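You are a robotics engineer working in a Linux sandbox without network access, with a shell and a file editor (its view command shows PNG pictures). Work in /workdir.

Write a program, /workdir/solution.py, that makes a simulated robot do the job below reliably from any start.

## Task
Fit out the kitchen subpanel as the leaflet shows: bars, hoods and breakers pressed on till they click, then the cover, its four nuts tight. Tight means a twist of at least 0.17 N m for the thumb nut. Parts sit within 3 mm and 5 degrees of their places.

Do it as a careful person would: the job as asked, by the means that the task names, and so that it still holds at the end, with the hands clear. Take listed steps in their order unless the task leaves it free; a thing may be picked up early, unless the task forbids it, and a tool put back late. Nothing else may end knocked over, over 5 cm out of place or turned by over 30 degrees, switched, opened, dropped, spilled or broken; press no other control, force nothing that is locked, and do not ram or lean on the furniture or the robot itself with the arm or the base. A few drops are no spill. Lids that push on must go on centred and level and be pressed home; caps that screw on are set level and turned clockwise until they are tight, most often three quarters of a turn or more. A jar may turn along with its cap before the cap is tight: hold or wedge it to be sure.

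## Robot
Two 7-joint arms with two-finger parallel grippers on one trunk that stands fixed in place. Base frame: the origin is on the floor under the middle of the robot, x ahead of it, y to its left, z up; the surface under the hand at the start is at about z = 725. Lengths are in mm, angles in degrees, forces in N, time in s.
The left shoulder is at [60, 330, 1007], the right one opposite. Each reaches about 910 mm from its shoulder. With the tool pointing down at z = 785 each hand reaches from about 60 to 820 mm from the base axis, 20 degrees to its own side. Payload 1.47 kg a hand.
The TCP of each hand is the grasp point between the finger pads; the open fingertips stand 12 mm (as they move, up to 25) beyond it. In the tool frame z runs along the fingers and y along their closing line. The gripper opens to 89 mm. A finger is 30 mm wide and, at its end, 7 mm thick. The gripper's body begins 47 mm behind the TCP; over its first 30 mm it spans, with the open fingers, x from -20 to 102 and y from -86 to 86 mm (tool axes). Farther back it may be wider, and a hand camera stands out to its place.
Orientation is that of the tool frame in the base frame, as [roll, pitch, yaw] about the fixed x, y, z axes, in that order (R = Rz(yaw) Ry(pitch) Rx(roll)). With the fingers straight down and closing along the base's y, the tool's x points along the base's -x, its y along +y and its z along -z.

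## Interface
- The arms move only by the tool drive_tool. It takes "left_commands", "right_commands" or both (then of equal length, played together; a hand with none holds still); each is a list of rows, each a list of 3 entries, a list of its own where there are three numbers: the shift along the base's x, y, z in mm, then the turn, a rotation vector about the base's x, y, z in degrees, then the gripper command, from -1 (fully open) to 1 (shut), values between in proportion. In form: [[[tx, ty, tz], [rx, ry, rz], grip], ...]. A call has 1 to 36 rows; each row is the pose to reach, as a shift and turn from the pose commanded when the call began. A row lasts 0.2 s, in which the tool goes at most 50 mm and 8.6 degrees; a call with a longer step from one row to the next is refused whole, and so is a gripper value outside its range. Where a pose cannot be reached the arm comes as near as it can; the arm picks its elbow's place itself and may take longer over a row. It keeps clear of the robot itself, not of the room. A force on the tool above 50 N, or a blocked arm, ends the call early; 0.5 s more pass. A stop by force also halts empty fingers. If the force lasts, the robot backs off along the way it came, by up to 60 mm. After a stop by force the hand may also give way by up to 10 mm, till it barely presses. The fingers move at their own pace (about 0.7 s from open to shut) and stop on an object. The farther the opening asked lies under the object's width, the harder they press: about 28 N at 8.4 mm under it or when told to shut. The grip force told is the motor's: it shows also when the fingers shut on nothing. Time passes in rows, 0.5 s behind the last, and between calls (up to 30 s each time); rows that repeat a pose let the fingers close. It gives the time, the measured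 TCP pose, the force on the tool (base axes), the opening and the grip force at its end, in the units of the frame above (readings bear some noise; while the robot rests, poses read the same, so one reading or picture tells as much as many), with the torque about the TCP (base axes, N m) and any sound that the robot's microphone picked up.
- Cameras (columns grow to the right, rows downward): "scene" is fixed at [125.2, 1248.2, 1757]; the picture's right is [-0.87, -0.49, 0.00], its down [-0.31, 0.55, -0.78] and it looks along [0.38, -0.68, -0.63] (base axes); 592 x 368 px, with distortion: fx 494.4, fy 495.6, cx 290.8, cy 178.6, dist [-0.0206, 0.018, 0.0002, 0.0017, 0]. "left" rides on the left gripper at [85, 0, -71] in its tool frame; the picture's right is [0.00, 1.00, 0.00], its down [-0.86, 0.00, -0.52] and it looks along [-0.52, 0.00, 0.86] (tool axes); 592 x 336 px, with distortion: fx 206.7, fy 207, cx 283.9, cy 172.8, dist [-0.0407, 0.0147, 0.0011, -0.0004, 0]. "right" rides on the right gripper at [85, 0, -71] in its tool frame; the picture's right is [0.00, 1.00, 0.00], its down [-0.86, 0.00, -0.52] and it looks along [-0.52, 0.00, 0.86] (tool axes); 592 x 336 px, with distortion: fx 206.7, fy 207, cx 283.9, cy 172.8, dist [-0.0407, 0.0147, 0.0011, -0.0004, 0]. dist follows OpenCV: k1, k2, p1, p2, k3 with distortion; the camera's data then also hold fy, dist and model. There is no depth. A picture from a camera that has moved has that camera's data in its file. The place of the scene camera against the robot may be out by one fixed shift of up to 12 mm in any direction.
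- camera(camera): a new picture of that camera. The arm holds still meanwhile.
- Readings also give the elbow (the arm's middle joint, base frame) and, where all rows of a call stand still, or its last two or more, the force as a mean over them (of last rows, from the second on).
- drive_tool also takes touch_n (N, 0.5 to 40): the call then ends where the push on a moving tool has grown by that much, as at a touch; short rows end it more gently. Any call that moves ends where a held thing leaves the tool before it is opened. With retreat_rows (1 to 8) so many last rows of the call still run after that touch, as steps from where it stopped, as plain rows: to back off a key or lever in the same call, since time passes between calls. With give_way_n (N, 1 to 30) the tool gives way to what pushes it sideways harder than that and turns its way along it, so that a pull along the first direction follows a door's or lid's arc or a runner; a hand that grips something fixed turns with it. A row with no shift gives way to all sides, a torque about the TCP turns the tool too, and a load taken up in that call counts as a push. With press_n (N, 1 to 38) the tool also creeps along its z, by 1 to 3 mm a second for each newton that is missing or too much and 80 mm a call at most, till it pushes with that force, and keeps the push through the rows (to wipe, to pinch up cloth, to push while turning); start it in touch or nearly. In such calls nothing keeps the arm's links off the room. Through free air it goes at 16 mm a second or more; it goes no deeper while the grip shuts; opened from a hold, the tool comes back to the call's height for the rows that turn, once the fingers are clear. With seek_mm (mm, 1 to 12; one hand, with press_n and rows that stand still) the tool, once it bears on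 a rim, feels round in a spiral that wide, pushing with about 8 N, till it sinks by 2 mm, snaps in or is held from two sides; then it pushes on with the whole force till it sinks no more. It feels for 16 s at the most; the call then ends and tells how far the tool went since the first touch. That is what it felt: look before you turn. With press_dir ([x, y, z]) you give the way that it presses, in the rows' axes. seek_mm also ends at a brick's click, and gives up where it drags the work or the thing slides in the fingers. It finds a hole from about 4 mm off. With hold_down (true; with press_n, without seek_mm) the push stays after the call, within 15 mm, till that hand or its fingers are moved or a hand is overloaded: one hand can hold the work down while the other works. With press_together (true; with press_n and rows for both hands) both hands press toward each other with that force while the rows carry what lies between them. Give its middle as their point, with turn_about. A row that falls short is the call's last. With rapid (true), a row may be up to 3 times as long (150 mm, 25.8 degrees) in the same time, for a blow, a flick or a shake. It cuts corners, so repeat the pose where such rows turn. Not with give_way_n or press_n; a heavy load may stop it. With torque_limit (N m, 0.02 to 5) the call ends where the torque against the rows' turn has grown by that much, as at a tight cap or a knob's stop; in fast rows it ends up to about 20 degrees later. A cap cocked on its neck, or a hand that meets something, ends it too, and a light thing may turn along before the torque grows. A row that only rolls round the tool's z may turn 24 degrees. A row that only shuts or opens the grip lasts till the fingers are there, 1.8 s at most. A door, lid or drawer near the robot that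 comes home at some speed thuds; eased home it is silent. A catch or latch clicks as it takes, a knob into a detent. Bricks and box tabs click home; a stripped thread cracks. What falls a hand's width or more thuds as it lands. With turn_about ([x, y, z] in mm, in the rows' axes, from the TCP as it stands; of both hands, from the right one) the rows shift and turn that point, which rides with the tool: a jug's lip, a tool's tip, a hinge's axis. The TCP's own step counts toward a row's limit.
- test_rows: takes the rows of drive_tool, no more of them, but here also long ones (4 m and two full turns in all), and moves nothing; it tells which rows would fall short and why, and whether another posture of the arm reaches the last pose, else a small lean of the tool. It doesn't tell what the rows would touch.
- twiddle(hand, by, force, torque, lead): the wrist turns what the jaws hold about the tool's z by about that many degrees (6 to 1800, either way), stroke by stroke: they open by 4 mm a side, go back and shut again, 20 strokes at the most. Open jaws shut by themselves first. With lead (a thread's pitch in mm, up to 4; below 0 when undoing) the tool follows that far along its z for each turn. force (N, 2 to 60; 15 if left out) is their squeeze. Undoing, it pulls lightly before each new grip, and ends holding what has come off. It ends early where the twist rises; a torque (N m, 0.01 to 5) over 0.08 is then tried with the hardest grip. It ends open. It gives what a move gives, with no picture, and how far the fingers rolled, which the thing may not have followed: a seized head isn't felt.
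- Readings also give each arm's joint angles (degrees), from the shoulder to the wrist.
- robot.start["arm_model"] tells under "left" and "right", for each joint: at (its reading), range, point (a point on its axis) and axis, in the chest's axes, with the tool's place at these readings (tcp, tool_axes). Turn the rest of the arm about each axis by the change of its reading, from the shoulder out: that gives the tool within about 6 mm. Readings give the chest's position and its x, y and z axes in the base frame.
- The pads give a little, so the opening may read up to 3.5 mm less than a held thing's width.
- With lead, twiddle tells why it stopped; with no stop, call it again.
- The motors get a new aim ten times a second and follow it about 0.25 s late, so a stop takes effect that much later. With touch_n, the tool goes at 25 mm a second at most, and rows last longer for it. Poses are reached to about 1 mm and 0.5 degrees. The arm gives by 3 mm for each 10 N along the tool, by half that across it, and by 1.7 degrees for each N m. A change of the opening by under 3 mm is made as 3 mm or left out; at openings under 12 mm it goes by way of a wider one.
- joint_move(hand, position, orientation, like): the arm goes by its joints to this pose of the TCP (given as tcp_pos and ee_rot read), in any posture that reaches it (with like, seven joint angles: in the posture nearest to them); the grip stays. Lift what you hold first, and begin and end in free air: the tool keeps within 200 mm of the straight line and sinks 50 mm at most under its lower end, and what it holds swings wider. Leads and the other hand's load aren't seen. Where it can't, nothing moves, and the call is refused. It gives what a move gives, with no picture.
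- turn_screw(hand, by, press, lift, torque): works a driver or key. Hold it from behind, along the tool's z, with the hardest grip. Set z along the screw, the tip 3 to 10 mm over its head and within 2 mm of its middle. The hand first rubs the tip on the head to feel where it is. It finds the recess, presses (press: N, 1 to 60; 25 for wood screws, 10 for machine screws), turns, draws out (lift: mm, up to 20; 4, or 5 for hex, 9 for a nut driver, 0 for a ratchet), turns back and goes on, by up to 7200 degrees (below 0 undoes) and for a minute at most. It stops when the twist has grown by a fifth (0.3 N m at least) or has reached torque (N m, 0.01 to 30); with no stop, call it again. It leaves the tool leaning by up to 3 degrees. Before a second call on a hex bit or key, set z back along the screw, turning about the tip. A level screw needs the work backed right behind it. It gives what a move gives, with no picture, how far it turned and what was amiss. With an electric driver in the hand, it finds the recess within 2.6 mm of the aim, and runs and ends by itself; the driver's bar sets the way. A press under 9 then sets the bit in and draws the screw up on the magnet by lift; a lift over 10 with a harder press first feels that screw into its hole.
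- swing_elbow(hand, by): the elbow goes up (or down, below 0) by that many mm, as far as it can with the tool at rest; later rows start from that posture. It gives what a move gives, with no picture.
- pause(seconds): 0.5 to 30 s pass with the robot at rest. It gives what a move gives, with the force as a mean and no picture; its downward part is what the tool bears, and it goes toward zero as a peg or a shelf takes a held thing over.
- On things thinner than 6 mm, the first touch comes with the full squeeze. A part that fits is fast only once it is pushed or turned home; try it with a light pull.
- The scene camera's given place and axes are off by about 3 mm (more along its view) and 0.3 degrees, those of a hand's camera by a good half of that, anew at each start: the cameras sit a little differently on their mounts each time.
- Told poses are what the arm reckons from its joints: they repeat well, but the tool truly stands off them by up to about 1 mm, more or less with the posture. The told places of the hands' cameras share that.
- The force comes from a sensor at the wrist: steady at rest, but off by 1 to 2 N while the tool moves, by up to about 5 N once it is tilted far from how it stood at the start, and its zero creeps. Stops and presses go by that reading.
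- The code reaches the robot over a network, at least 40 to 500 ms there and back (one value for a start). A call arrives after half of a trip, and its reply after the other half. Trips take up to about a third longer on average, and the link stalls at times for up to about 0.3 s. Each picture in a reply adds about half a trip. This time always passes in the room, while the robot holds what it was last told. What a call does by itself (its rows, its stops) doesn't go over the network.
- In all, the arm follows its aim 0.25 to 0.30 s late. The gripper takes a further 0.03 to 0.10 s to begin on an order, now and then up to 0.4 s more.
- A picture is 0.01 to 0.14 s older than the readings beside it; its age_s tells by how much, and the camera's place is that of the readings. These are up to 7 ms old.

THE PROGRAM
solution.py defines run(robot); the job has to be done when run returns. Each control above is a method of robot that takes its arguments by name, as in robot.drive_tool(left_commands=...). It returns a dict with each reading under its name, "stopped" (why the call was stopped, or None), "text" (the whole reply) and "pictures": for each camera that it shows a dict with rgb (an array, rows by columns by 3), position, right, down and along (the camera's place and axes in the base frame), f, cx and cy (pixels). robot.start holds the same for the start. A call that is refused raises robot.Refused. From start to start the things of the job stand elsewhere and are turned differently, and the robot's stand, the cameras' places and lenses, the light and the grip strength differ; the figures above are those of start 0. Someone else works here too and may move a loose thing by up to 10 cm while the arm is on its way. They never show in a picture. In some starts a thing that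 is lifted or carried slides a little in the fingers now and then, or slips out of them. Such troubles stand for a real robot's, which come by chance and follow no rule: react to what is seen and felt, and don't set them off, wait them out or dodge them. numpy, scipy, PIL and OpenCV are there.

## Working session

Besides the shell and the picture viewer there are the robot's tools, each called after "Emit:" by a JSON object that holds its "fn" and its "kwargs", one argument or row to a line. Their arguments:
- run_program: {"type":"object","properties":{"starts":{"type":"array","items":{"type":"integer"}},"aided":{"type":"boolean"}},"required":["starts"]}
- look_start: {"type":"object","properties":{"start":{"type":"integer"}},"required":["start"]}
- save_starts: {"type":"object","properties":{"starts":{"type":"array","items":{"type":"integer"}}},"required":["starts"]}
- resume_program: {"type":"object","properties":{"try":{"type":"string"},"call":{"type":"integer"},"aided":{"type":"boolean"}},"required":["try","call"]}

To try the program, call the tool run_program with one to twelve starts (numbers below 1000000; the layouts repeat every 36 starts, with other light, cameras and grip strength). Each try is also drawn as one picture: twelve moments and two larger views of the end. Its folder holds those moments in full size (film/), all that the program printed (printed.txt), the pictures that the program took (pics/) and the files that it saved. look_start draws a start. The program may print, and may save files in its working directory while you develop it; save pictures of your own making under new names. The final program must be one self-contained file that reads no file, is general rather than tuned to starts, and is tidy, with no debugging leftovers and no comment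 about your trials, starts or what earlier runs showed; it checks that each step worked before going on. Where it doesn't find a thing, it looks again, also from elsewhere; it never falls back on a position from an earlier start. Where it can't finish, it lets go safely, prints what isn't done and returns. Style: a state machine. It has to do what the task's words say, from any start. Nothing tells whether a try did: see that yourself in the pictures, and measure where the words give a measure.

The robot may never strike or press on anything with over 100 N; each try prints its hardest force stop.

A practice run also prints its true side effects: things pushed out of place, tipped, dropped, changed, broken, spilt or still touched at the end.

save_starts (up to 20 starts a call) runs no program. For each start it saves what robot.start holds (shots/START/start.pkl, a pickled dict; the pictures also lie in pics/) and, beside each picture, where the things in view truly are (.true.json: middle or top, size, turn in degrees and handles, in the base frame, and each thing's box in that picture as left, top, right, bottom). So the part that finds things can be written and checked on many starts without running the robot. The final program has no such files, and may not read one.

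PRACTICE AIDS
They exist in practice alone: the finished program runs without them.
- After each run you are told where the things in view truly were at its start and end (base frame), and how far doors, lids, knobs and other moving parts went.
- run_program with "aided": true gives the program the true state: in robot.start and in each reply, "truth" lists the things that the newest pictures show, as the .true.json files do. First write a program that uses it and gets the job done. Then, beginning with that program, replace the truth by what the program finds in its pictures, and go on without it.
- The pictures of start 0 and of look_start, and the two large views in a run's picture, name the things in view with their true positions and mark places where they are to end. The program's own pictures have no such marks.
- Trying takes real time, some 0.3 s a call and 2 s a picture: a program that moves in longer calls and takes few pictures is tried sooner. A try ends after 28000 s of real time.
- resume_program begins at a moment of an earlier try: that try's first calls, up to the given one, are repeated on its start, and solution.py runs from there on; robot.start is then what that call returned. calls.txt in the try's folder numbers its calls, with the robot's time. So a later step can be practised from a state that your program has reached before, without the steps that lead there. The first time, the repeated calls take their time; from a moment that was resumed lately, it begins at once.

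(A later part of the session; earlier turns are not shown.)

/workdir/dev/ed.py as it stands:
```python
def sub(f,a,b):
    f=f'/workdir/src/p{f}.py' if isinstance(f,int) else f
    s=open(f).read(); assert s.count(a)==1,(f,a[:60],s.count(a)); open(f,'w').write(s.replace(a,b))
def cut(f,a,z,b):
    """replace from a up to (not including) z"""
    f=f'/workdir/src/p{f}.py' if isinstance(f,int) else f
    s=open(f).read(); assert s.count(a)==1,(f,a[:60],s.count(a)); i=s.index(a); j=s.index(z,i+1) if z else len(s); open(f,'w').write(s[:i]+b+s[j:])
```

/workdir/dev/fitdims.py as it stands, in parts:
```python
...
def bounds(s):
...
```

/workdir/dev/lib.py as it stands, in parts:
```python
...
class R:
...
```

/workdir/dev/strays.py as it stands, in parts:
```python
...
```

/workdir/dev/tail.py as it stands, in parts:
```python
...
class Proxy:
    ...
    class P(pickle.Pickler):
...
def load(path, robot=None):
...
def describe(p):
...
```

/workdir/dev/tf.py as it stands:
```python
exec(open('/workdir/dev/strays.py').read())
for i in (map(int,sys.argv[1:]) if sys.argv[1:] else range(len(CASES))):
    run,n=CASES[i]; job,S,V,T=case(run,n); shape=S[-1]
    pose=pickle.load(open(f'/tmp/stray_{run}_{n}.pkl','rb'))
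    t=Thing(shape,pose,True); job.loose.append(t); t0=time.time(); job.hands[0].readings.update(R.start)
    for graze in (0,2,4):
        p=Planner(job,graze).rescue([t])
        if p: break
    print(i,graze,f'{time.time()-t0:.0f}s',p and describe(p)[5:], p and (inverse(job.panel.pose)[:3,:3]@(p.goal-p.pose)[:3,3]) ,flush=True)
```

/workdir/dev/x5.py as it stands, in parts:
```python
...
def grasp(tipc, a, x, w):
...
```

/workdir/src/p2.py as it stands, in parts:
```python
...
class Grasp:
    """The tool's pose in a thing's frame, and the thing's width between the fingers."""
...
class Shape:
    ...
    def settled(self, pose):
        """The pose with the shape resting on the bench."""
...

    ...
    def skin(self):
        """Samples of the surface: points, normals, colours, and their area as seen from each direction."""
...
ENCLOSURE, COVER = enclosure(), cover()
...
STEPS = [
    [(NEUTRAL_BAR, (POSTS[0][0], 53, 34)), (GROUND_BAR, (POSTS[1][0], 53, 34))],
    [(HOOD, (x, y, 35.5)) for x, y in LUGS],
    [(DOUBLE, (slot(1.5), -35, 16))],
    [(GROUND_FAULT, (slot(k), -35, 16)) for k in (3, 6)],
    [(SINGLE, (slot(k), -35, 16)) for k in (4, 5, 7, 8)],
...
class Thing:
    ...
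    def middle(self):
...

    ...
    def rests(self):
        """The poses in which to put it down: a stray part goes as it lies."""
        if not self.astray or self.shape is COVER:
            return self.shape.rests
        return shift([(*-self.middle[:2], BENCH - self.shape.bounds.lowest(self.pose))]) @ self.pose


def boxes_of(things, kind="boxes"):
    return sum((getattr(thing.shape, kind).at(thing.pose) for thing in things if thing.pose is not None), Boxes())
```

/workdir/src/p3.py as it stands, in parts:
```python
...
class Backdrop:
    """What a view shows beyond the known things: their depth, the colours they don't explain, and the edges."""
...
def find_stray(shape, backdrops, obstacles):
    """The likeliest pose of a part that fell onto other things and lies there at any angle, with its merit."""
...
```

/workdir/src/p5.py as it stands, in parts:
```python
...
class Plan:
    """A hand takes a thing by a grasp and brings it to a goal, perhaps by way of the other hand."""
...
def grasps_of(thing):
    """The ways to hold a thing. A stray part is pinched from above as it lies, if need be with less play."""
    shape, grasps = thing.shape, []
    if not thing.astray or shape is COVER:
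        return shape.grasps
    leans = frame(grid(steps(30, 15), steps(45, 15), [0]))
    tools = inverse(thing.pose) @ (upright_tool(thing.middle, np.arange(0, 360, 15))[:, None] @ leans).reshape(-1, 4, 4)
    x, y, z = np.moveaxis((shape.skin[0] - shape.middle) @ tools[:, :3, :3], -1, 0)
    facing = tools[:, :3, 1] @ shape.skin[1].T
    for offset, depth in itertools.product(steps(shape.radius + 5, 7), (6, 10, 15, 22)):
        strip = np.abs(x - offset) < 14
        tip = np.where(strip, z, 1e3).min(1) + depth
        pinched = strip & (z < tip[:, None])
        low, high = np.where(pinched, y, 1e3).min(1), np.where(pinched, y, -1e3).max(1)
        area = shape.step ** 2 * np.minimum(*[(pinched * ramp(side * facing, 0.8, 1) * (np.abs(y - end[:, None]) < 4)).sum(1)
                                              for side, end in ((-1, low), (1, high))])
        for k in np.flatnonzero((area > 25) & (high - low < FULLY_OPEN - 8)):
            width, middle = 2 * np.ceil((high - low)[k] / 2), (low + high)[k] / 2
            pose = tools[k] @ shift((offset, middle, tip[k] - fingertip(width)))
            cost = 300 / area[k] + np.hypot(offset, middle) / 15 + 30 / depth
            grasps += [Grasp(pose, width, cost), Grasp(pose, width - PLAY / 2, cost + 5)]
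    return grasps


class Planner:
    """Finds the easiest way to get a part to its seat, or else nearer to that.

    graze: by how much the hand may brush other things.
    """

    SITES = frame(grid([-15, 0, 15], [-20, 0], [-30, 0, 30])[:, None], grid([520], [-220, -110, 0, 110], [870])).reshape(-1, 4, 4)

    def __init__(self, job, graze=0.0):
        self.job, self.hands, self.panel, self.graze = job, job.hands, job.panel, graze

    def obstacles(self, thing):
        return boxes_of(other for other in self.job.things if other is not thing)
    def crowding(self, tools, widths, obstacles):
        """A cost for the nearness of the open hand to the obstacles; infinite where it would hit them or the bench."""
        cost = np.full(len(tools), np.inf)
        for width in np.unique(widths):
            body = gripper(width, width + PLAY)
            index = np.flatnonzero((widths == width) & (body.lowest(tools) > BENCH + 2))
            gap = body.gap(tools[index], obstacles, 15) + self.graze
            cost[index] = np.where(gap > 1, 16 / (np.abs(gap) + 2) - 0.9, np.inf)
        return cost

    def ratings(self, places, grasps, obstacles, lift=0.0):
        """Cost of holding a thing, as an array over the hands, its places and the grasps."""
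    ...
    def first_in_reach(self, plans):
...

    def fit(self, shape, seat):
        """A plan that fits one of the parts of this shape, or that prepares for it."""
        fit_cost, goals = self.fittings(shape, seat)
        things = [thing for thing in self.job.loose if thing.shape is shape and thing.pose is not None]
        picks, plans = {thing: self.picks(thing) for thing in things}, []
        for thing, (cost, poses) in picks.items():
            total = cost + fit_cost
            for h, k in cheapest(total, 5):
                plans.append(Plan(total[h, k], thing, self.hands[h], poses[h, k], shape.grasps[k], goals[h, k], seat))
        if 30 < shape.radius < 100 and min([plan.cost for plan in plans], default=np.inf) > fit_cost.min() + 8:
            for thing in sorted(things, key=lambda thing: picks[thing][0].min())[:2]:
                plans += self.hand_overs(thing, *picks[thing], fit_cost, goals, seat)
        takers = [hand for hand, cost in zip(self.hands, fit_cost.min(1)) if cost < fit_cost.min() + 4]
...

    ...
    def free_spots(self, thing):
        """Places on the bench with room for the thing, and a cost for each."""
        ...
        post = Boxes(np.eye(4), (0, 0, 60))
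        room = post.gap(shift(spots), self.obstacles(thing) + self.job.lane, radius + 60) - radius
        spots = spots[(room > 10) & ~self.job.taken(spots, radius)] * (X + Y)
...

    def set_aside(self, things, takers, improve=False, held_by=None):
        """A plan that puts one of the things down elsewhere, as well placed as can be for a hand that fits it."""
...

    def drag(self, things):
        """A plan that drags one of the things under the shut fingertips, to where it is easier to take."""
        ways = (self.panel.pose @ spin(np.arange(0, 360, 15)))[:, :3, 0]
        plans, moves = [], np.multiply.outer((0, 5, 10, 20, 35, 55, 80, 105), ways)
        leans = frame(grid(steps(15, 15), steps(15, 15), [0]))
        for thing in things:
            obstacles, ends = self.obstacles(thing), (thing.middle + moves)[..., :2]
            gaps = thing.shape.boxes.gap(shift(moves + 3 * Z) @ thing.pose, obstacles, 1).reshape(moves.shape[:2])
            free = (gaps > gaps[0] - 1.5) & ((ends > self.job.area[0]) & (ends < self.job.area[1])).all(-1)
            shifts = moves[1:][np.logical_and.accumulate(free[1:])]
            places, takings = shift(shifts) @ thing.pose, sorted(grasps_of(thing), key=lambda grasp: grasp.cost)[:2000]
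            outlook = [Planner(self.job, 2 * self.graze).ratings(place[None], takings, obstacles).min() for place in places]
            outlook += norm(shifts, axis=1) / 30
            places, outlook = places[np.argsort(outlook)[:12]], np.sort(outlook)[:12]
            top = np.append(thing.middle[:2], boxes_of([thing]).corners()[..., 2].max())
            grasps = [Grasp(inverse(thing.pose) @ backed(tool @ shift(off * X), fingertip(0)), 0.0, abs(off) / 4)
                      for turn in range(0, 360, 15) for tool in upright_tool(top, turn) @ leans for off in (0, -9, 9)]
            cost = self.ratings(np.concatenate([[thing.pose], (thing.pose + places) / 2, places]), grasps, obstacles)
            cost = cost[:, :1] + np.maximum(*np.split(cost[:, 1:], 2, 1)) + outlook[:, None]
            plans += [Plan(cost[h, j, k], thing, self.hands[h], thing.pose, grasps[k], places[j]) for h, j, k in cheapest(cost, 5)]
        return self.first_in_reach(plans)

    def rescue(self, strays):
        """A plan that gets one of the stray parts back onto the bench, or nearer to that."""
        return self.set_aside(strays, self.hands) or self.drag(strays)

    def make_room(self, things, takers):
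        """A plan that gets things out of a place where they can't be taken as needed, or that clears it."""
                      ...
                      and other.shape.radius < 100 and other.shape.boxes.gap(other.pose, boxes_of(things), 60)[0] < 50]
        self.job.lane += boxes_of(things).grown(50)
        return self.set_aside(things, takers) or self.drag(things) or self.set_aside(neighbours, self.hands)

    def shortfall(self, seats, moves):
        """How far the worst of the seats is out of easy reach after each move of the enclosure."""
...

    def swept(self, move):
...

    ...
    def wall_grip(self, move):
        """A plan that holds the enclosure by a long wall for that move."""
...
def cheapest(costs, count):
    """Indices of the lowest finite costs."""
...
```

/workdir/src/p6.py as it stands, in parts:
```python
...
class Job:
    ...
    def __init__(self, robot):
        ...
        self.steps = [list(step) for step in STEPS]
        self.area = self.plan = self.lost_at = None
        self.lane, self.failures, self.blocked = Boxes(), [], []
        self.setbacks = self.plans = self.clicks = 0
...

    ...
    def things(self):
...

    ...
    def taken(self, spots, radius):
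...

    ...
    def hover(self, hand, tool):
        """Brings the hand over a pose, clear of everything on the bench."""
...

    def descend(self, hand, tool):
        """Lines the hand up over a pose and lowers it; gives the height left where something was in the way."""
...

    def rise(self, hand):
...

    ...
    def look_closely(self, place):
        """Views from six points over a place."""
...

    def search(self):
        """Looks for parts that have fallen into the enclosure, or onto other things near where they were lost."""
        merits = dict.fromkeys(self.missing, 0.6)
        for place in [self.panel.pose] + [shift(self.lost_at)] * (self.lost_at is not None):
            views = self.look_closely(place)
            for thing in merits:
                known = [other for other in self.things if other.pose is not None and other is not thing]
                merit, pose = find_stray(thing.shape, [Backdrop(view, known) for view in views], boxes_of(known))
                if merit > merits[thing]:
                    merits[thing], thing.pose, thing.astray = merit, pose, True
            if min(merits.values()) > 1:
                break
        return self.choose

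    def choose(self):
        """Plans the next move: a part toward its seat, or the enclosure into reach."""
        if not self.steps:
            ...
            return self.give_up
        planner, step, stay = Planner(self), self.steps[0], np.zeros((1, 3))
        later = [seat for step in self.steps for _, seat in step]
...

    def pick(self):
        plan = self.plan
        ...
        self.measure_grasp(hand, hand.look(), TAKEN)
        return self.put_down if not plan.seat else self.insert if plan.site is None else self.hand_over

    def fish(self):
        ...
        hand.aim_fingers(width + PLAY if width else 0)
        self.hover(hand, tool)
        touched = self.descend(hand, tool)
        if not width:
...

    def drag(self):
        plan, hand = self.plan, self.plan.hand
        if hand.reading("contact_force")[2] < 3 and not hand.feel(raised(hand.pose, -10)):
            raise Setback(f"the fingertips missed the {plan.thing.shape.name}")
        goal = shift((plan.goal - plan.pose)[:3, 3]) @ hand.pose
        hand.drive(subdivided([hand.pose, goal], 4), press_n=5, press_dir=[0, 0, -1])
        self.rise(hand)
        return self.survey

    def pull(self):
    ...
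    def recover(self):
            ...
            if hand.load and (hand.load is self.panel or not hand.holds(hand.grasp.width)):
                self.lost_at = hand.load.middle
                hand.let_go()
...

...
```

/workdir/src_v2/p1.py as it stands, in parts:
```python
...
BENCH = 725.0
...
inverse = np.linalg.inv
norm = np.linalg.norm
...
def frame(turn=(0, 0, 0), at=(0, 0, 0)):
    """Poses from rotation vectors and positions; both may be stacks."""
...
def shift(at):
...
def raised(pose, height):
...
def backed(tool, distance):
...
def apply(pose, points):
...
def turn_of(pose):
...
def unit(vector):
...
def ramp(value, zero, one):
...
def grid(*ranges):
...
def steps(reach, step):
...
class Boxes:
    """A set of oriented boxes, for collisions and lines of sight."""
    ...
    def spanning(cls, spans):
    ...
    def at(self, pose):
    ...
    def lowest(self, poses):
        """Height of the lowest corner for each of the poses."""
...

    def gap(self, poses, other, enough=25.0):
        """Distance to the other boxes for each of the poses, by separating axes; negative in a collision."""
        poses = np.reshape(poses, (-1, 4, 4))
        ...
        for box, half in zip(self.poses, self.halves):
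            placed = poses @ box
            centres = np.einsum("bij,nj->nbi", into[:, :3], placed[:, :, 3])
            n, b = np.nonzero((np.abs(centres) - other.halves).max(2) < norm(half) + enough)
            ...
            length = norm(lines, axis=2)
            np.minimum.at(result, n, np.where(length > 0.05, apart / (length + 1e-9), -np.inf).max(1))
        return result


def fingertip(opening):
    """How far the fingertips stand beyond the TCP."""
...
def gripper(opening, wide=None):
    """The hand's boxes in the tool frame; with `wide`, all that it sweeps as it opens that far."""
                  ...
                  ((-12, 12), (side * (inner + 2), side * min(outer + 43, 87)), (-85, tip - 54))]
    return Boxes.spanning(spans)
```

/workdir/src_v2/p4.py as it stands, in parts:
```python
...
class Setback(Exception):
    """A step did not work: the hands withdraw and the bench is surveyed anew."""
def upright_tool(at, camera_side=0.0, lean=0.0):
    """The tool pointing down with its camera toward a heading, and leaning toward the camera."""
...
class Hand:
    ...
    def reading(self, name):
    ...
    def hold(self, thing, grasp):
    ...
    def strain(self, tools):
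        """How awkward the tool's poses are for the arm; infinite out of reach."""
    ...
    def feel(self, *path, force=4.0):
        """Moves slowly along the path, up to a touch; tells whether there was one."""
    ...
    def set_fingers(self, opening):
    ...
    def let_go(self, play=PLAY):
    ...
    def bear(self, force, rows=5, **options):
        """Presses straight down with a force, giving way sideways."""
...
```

View /workdir/v/a.png

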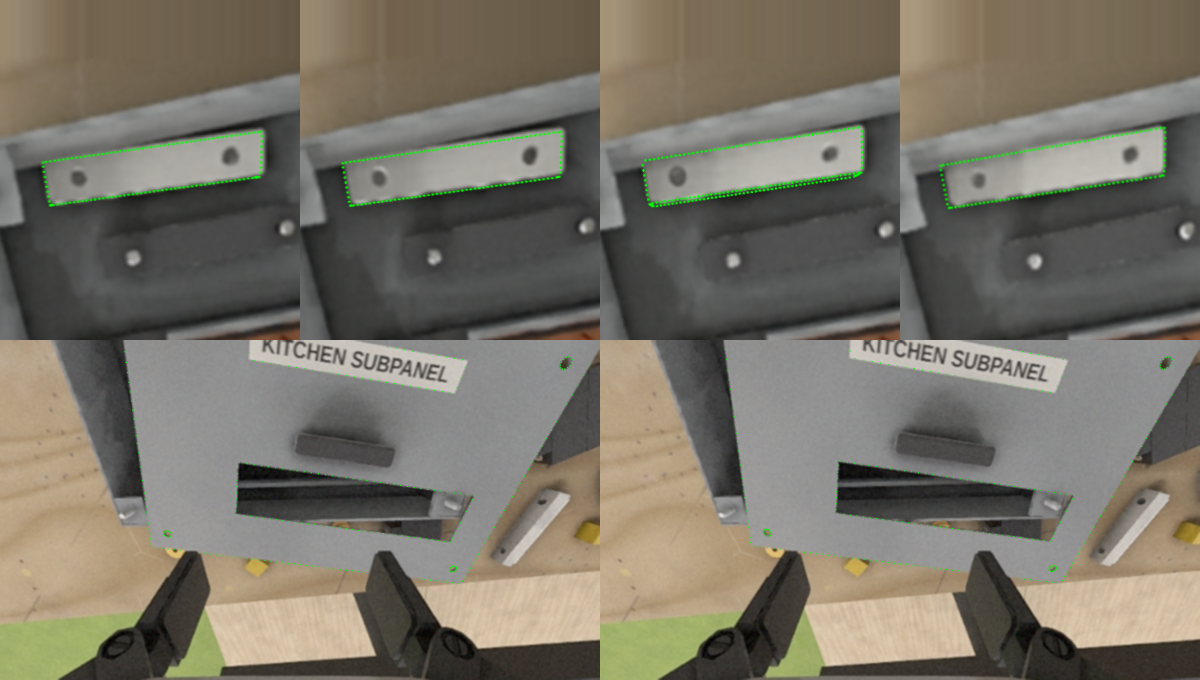

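```bash
cd /workdir && cat > /tmp/e.py <<'EOF'
from ed import *
cut(2,'''        """The poses in which to put it down: a stray''','''

def boxes_of''','''        """The poses in which to put it down. A stray is only turned a little toward the nearest rest."""
        if not self.astray:
            return self.shape.rests
        turn = turn_of(self.shape.settled(self.pose) @ inverse(self.pose))
        pose = frame([unit(turn) * min(norm(turn), 30)]) @ shift(-self.middle) @ self.pose
        return raised(pose, BENCH - self.shape.bounds.lowest(pose))
''')
cut(5,'    def drag(self, things):','    def make_room','''    def drag(self, things):
        """A plan that drags one of the larger things under the shut fingertips, toward where it can be taken."""
        legs = np.array([0, 5, 10, 15, 20, 35, 55, 80, 105])
        ends = np.tile(grid(np.union1d(-legs, legs), np.union1d(-legs, legs), [0]), (2, 1))
        corners = ends * np.repeat([X, Y], len(ends) // 2, 0)
        paths = np.r_[np.linspace(0 * ends, corners, 6), np.linspace(corners, ends, 6)] @ self.panel.pose[:3, :3].T
        lengths, leans, plans = np.abs(ends).sum(1), frame(grid(steps(15, 15), steps(15, 15), [0])), []
        for thing in filter(lambda thing: 30 < thing.shape.radius < 100, things):
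            obstacles, middles = self.obstacles(thing), (thing.middle + paths[-1])[:, :2]
            gaps = thing.shape.boxes.gap(shift(paths + 3 * Z) @ thing.pose, obstacles, 1).reshape(paths.shape[:2])
            free = (gaps > gaps[0] - 1.5).all(0) & corners.any(1) & ((middles > self.job.area[0]) & (middles < self.job.area[1])).all(1)
            ways = np.array(cheapest(np.where(free, lengths, np.inf), 160), int).ravel()
            takings = sorted(grasps_of(thing), key=lambda grasp: grasp.cost)[:2000]
            outlook = [self.ratings(shift([end]) @ thing.pose, takings, obstacles).min() for end in paths[-1, ways]]
            outlook += lengths[ways] / 30 + 4 * (corners != ends).any(1)[ways]
            places, outlook = shift(paths[5, ways[np.argsort(outlook)[:12]]]) @ thing.pose, np.sort(outlook)[:12]
            top = np.append(thing.middle[:2], boxes_of([thing]).corners()[..., 2].max())
            grasps = [Grasp(inverse(thing.pose) @ backed(tool @ shift(off * X), fingertip(0)), 0.0, abs(off) / 4)
                      for turn in range(0, 360, 15) for tool in upright_tool(top, turn) @ leans for off in (0, -9, 9)]
            cost = self.ratings(np.concatenate([[thing.pose], (thing.pose + places) / 2, places]), grasps, obstacles)
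            cost = cost[:, :1] + np.maximum(*np.split(cost[:, 1:], 2, 1)) + outlook[:, None]
            plans += [Plan(cost[h, j, k], thing, self.hands[h], thing.pose, grasps[k], places[j]) for h, j, k in cheapest(cost, 5)]
        return self.first_in_reach(plans)

''')
sub(5,'''    def fit(self, shape, seat):''','''    def next_move(self, steps_left):
        """A plan that gets a stray back onto the bench, the enclosure into reach, or a part toward its seat."""
        strays = [thing for thing in self.job.loose if thing.astray]
        later = [seat for step in steps_left for _, seat in step]
        seats = later if steps_left[0][0][0] is COVER else [seat for _, seat in steps_left[0]]
        self.lane, plan = self.swept(self.pull(later, later)[0]), None
        if strays:
            return self.set_aside(strays, self.hands) or self.drag(strays)
        if self.shortfall(seats, np.zeros((1, 3)))[0] > 8:
            move, in_the_way = self.pull(seats, later)
            self.lane += self.swept(move)
            if move.any():
                plan = self.set_aside(in_the_way, self.hands) or self.wall_grip(move)
        for shape, seat in steps_left[0]:
            plan = plan or self.fit(shape, seat)
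        return plan

    def fit(self, shape, seat):''')
sub(5,'self.obstacles(thing) + self.job.lane','self.obstacles(thing) + self.lane')
sub(5,'self.job.lane += boxes_of','self.lane += boxes_of')
sub(5,'''job.hands, job.panel, graze
''','''job.hands, job.panel, graze
        self.lane = Boxes()
''')
sub(5,'''    graze: by how much the hand may brush other things.
''','''    graze: by how much the hand may brush other things; lane: where nothing is to be put down.
''')
sub(6,'self.lane, self.failures, self.blocked = Boxes(), [], []','self.failures, self.blocked = [], []')
cut(6,'        planner, step, stay = Planner(self)','    def pick(self):','''        self.plan = next(filter(None, (Planner(self, graze).next_move(self.steps) for graze in (0, 2, 4))), None)
        if not self.plan:
            raise Setback(f"no way to go on with the {self.steps[0][0][0].name}")
        return self.fish if self.plan.thing.astray else self.pick

''')
cut(6,'    def search(self):','    def choose(self):','''    def search(self):
        """Looks for a part that has fallen into the enclosure, or onto other things near where it was lost."""
        lost = self.lost or self.panel
        thing = max(self.missing, key=lambda thing: (thing.shape is lost.shape, thing.shape.radius))
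        known = [other for other in self.things if other.pose is not None]
        best = 0.9 if thing.shape.colour == "grey" else 0.6
        for place in self.panel.pose, shift(lost.middle):
            backdrops = [Backdrop(view, known) for view in self.look_closely(place)]
            merit, pose = find_stray(thing.shape, backdrops, boxes_of(known))
            if merit > best:
                best, thing.pose, thing.astray = merit, pose, True
            if best > 1:
                break
        return self.choose

''')
sub(6,'self.area = self.plan = self.lost_at = None','self.area = self.plan = self.lost = None')
sub(6,'self.lost_at = hand.load.middle','self.lost = replace(hand.load)')
cut(6,'''        self.hover(hand, tool)
        touched = self.descend(hand, tool)''','''        return self.put_down
''','''        self.hover(hand, backed(tool, 70))
        touched = hand.feel(backed(tool, 70), tool)
        if norm(hand.pose[:3, 3] - tool[:3, 3]) > 12:
            hand.move(backed(tool, 70))
            raise Setback(f"something is in the way at the fallen {thing.shape.name}")
        if not width:
            return self.drag
        if touched:
            hand.bear(4, 3)
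        hand.set_fingers(0)
        tool, opening = hand.pose, hand.reading("opening")
        hand.hold(thing, Grasp(inverse(thing.pose) @ tool, opening + 1))
        if opening < 6 or (hand.feel(raised(tool, 70), force=9) and hand.feel(backed(hand.pose, 70), force=9)):
            hand.feel(tool)
            hand.let_go(6)
            hand.move(backed(tool, 70))
            raise Setback(f"the fallen {thing.shape.name} doesn't come out")
''')
sub(6,'''        if hand.reading("contact_force")[2] < 3 and not hand.feel(raised(hand.pose, -10)):''','''        if not hand.feel(raised(hand.pose, -10)):''')
sub(6,'''press_n=5, press_dir=[0, 0, -1])
        self.rise(hand)''','''press_n=5, press_dir=[0, 0, -1])
        hand.move(backed(hand.pose, 40))
        self.rise(hand)''')
sub('dev/tf.py',"p=Planner(job,graze).rescue([t])","p=Planner(job,graze).next_move(STEPS)")
EOF
PYTHONPATH=dev python3 /tmp/e.py
cat > dev/tf2.py <<'EOF'
exec(open('/workdir/dev/lib.py').read())
run=sys.argv[1]
for n in map(int,sys.argv[2:]):
    job=load(glob.glob(f'/workdir/runs/{run}/j{n:04d}_fish.pkl')[0],R())[0]; job.hands[0].readings.update(R.start); job.failures=[]
    for it in range(3):
        t0=time.time()
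        for graze in (0,2,4):
            p=Planner(job,graze).next_move(job.steps)
            if p: break
        L=inverse(job.panel.pose)
        print(n,graze,f'{time.time()-t0:.0f}s',p and describe(p)[5:40], p and (apply(L,p.thing.middle),(L@p.pose@p.grasp.pose)[:3,2],L[:3,:3]@(p.goal-p.pose)[:3,3]) ,flush=True)
        if not p or p.grasp.width: break
        p.thing.pose=p.goal
EOF
ls runs/020_start12/*fish.pkl | head -3;  ls runs/020_start15/*fish.pkl | tr '\n' ' ' | sed 's/runs.020_start15.//g'
export OMP_NUM_THREADS=1 OPENBLAS_NUM_THREADS=1; (python3 dev/tf.py 4 8 9 10 14 17 20  > /tmp/a 2>&1 & (python3 dev/tf2.py 020_start15 123 278 530;  python3 dev/tf2.py 020_start12 $(ls runs/020_start12/*fish.pkl | head -1 | sed -E 's/.*j0*([0-9]+)_.*/\1/')) > /tmp/b 2>&1; wait); cat /tmp/a /tmp/b
```

```text
runs/020_start12/j0135_fish.pkl
runs/020_start12/j0195_fish.pkl
runs/020_start12/j0255_fish.pkl
j0123_fish.pkl j0278_fish.pkl j0364_fish.pkl j0470_fish.pkl j0530_fish.pkl j0592_fish.pkl j0654_fish.pkl j0714_fish.pkl j0776_fish.pkl j0836_fish.pkl j0924_fish.pkl j0984_fish.pkl j1044_fish.pkl 4 2 4s hood left cost 12.6 w28 at [622.6 402.  777.3] tilt 0 up [-0.4  0.1  0.9] -> None [427.5 496.5 759.6] tilt 27 up [ 0. -0.  1.] [ -91.7 -205.   -15.7]
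8 4 43s neutral bar left cost 28.7 w0 at [708.8 267.  771.6] tilt 0 up [-0.   1.   0.1] -> None [718.  187.6 771.6] tilt 0 up [-0.   1.   0.1] [80.  0.  0.]
9 2 10s ground bar left cost 14.0 w0 at [720.2 169.6 775.9] tilt 0 up [-0.1 -1.   0. ] -> None [716.2 204.4 775.9] tilt 0 up [-0.1 -1.   0. ] [-35.   0.   0.]
10 0 4s neutral bar left cost 17.7 w22 at [646.1 190.2 777. ] tilt 15 up [ 0.  -0.1 -1. ] -> None [458.4 649.4 764.3] tilt 34 up [ 0.  -0.6 -0.8] [-447.2 -170.1  -10.3]
14 2 3s hood left cost 33.9 w26 at [757.5 181.9 772.8] tilt 15 up [0. 1. 0.] -> None [467.4  43.5 767.4] tilt 15 up [-0.  1.  0.] [ 117.2 -306.1   -5.3]
17 2 4s hood left cost 9.5 w28 at [710.1 133.  762.2] tilt 0 up [0.1 0.  1. ] -> None [641.3 434.8 756.2] tilt 8 up [-0.  0.  1.] [-299.7  -59.3   -5.9]
20 4 6s hood left cost 31.1 w24 at [651.9 265.3 764.3] tilt 15 up [-0.1  1.  -0.1] -> None [576.4 331.5 760.7] tilt 19 up [-0.  1.  0.] [-68.  -69.8  -3.6]
123 0 1s hood left cost 42.0 w16 at [786.7   (array([116.8,  81.6,  15.1]), array([ 0. ,  0.4, -0.9]), array([  83.9, -267.3,   -3.8]))
278 4 5s hood left cost 16.5 w26 at [787.4 2 (array([-138.2,   30.7,   14.8]), array([-0.2,  0.1, -1. ]), array([ -96.6, -171.8,   -5.4]))
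530 2 3s hood left cost 29.4 w18 at [807.1 2 (array([-141.7,   53.5,   14.2]), array([-0.5,  0.2, -0.9]), array([ -93.1, -194.1,   -4.7]))
135 4 35s None None
```

```bash
cd /workdir && cat > /tmp/e.py <<'EOF'
from ed import *
sub(5,'''    facing = tools[:, :3, 1] @ shape.skin[1].T
''','''    _, across, along = np.moveaxis(shape.skin[1] @ tools[:, :3, :3], -1, 0)
    faces = [ramp(side * across, 0.5, 1) * ramp(np.abs(along), 0.6, 0.1) for side in (-1, 1)]
''')
sub(5,'''[(pinched * ramp(side * facing, 0.8, 1) * (np.abs(y - end[:, None]) < 4)).sum(1)
                                              for side, end in ((-1, low), (1, high))])''','''[(pinched * face * (np.abs(y - end[:, None]) < 5)).sum(1)
                                              for face, end in zip(faces, (low, high))])''')
EOF
PYTHONPATH=dev python3 /tmp/e.py
cat > /tmp/t.py <<'EOF'
exec(open('/workdir/dev/lib.py').read())
job=load('/workdir/runs/020_start12/j0135_fish.pkl',R())[0]; job.hands[0].readings.update(R.start); job.failures=[]
t=job.plan.thing; P=Planner(job,4); G=grasps_of(t); print(len(G), sorted(g.cost for g in G)[2000]); L=inverse(job.panel.pose); print(turn_of(L@t.pose))
ob=P.obstacles(t); W=np.array([g.width for g in G]); GP=np.array([g.pose for g in G]); C=np.array([g.cost for g in G])
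for d in [(0,0),(55,-15),(80,-15),(80,-10),(-20,-15)]:
    pose=shift(job.panel.pose[:3,:2]@d)@t.pose; tools=pose@GP; gap=np.zeros(len(G))
    for w in np.unique(W): gap[W==w]=gripper(w,w+12).gap(tools[W==w],ob,8)
    ok=np.isfinite([h.strain(tools) for h in job.hands]).any(0); print(d,t.shape.boxes.gap(raised(pose,3),ob,8))
    for k in np.argsort(-gap+100*~ok)[:3]:
        M=L@tools[k]; print(f'    gap {gap[k]:.1f} cost {G[k].cost:.1f} w {W[k]} y',M[:3,1],'z',M[:3,2],'tip',apply(M,fingertip(W[k])*Z))
EOF
export OMP_NUM_THREADS=1 OPENBLAS_NUM_THREADS=1; python3 /tmp/t.py & python3 dev/tf2.py 020_start15 123 278 530 > /tmp/b; wait; cat /tmp/b
```

```text
20920 5.548744290485621
[  5.5 178.4  -4.7]
(0, 0) [1.5]
    gap -4.2 cost 12.0 w 20.0 y [-0. -1.  0.] z [-0.3  0.  -1. ] tip [-123.5   91.3   21.4]
    gap -4.2 cost 12.0 w 20.0 y [0. 1. 0.] z [-0.3  0.  -1. ] tip [-123.5   91.3   21.4]
    gap -4.2 cost 5.9 w 20.0 y [-0. -1.  0.] z [-0.3  0.  -1. ] tip [-127.7   91.2    6. ]
(55, -15) [-0.8]
    gap -0.6 cost 19.5 w 16.0 y [ 0.  -1.  -0.3] z [ 0.3  0.3 -0.9] tip [14.8 71.9 21. ]
    gap -0.6 cost 19.5 w 16.0 y [-0.   1.   0.3] z [ 0.3  0.3 -0.9] tip [14.8 71.9 21. ]
    gap -0.7 cost 14.5 w 22.0 y [ 0.  -1.  -0.3] z [ 0.3  0.3 -0.9] tip [14.8 71.9 21. ]
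(80, -15) [-1.]
    gap 1.9 cost 12.4 w 16.0 y [-0.  -1.  -0.3] z [ 0.   0.3 -1. ] tip [12.3 73.7 17.5]
    gap 1.9 cost 12.4 w 16.0 y [0.  1.  0.3] z [ 0.   0.3 -1. ] tip [12.3 73.7 17.5]
    gap 1.9 cost 9.2 w 16.0 y [0.  1.  0.3] z [ 0.   0.3 -1. ] tip [12.3 74.4 12.6]
(80, -10) [1.7]
    gap -1.7 cost 19.8 w 18.0 y [-0.3 -0.9 -0.3] z [-0.2  0.3 -0.9] tip [14.6 79.  20.6]
    gap -1.7 cost 19.8 w 18.0 y [0.3 0.9 0.3] z [-0.2  0.3 -0.9] tip [14.6 79.  20.6]
    gap -1.9 cost 12.4 w 16.0 y [-0.  -1.  -0.3] z [ 0.   0.3 -1. ] tip [12.3 78.7 17.5]
(-20, -15) [-1.]
    gap 0.1 cost 16.1 w 20.0 y [-0.3 -0.9 -0.2] z [-0.4  0.4 -0.8] tip [-132.2   77.8   19.1]
    gap 0.1 cost 16.1 w 20.0 y [0.3 0.9 0.2] z [-0.4  0.4 -0.8] tip [-132.2   77.8   19.1]
    gap 0.1 cost 17.4 w 20.0 y [-0.3 -0.9 -0.3] z [-0.2  0.3 -0.9] tip [-122.6   76.3   18.9]
123 0 2s hood left cost 42.6 w16 at [786.7   (array([116.8,  81.6,  15.1]), array([ 0. ,  0.4, -0.9]), array([  83.9, -267.3,   -3.8]))
278 4 5s hood left cost 16.4 w26 at [787.4 2 (array([-138.2,   30.7,   14.8]), array([-0.2,  0.1, -1. ]), array([ -96.6, -171.8,   -5.4]))
530 2 3s hood left cost 27.4 w24 at [805.4 2 (array([-141.7,   53.5,   14.2]), array([-0.5,  0.2, -0.8]), array([ 189.8, -308.9,   -4.5]))
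```

```bash
cd /workdir && cat > /tmp/e.py <<'EOF'
from ed import *
sub(5,'''            takings = sorted(grasps_of(thing), key=lambda grasp: grasp.cost)[:2000]
''','''            takings = grasps_of(thing)
            takings = takings[::2 * (len(takings) // 8000) + 1]
''')
sub(1,'''    def gap(self, poses, other, enough=25.0):
        """Distance to the other boxes for each of the poses, by separating axes; negative in a collision."""''','''    def gap(self, poses, other, enough=25.0, hopeless=-np.inf):
        """Distance to the other boxes for each of the poses, by separating axes; negative in a collision.

        Beyond the last two bounds it is not worked out exactly.
        """''')
sub(1,'''            placed = poses @ box
''','''            index = np.flatnonzero(result > hopeless)
            placed = poses[index] @ box
''')
sub(1,'np.minimum.at(result, n,','np.minimum.at(result, index[n],')
sub(1,'    return Boxes.spanning(spans)\n','    return Boxes.spanning(spans[::-1])\n')
sub(5,'body.gap(tools[index], obstacles, 15) + self.graze','body.gap(tools[index], obstacles, 15, -self.graze) + self.graze')
EOF
PYTHONPATH=dev python3 /tmp/e.py
sed -e "s#020_start12/j0135#020_start15/j0278#; s#for d in .*#for d in [(0,0)]:#; s#\[:3\]:#[:8:2]:#" /tmp/t.py > /tmp/t2.py
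export OMP_NUM_THREADS=1 OPENBLAS_NUM_THREADS=1; python3 /tmp/t2.py & python3 dev/tf2.py 020_start12 135 > /tmp/b; wait; cat /tmp/b
```

```text
15856 5.040483619235246
[  0.7   3.3 -25.3]
(0, 0) [3.3]
    gap -1.4 cost 13.8 w 20.0 y [-0.4 -0.9  0. ] z [-0.2  0.1 -1. ] tip [-136.9   30.2   20. ]
    gap -2.4 cost 15.3 w 20.0 y [0.6 0.8 0. ] z [-0.2  0.2 -1. ] tip [-131.3   26.3   18.4]
    gap -2.5 cost 8.8 w 26.0 y [-0.4 -0.9  0. ] z [-0.2  0.1 -1. ] tip [-136.9   30.2   20.1]
    gap -3.0 cost 9.5 w 20.0 y [-0.4 -0.9  0. ] z [-0.2  0.1 -1. ] tip [-137.9   30.5   16.1]
135 4 27s neutral bar left cost 21.7 w0 at [7 (array([-74.7,  88.2,  14.5]), array([ 0. ,  0.3, -1. ]), array([35.,  0.,  0.]))
135 0 10s neutral bar left cost 29.0 w0 at [7 (array([-39.7,  88.2,  14.5]), array([ 0.3, -0. , -1. ]), array([10.,  0.,  0.]))
135 2 20s neutral bar left cost 23.6 w0 at [7 (array([-29.7,  88.2,  14.5]), array([ 0. ,  0.3, -1. ]), array([ 5., -0.,  0.]))
```

```bash
cd /workdir; python3 dev/build.py; wc -l src/*.py solution.py; ls runs | tail -12; cat dev/build.py; cat dev/alldet.sh
```

```text
   181 src/p1.py
   307 src/p2.py
   418 src/p3.py
   229 src/p4.py
   310 src/p5.py
   465 src/p6.py
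  2016 solution.py
  3926 total
019_start1
019_start11
019_start21
019_start22
019_start4
019_start6
019_start8
019_start9
020_start12
020_start14
020_start15
020_start17
import sys
src=''.join(open(f'/workdir/src/p{k}.py').read() for k in range(1,7))
a=dict(x.split('=',1) for x in sys.argv[1:])
if 'final' not in a:
    src+=open('/workdir/dev/tail.py').read()+f"RESUME = {a.get('resume')!r}\nSTOP = lambda job: {a.get('stop','()')}\n"
if 'script' in a: src+=open(a['script']).read()
open(a.get('out','/workdir/solution.py'),'w').write(src)
rm -f /tmp/errs.txt; export OMP_NUM_THREADS=1 OPENBLAS_NUM_THREADS=1; (python3 dev/tdet.py 0 1 2 3 4 5 > /tmp/a.txt 2>&1 &  python3 dev/tdet.py 6 7 8 9 10 11 > /tmp/b.txt 2>&1; wait); cat /tmp/a.txt /tmp/b.txt | sed -E 's/\| (sin|hoo|nut|dou) [0-9.]+\/[0-9]+\/[0-9]+ ?//g'
```

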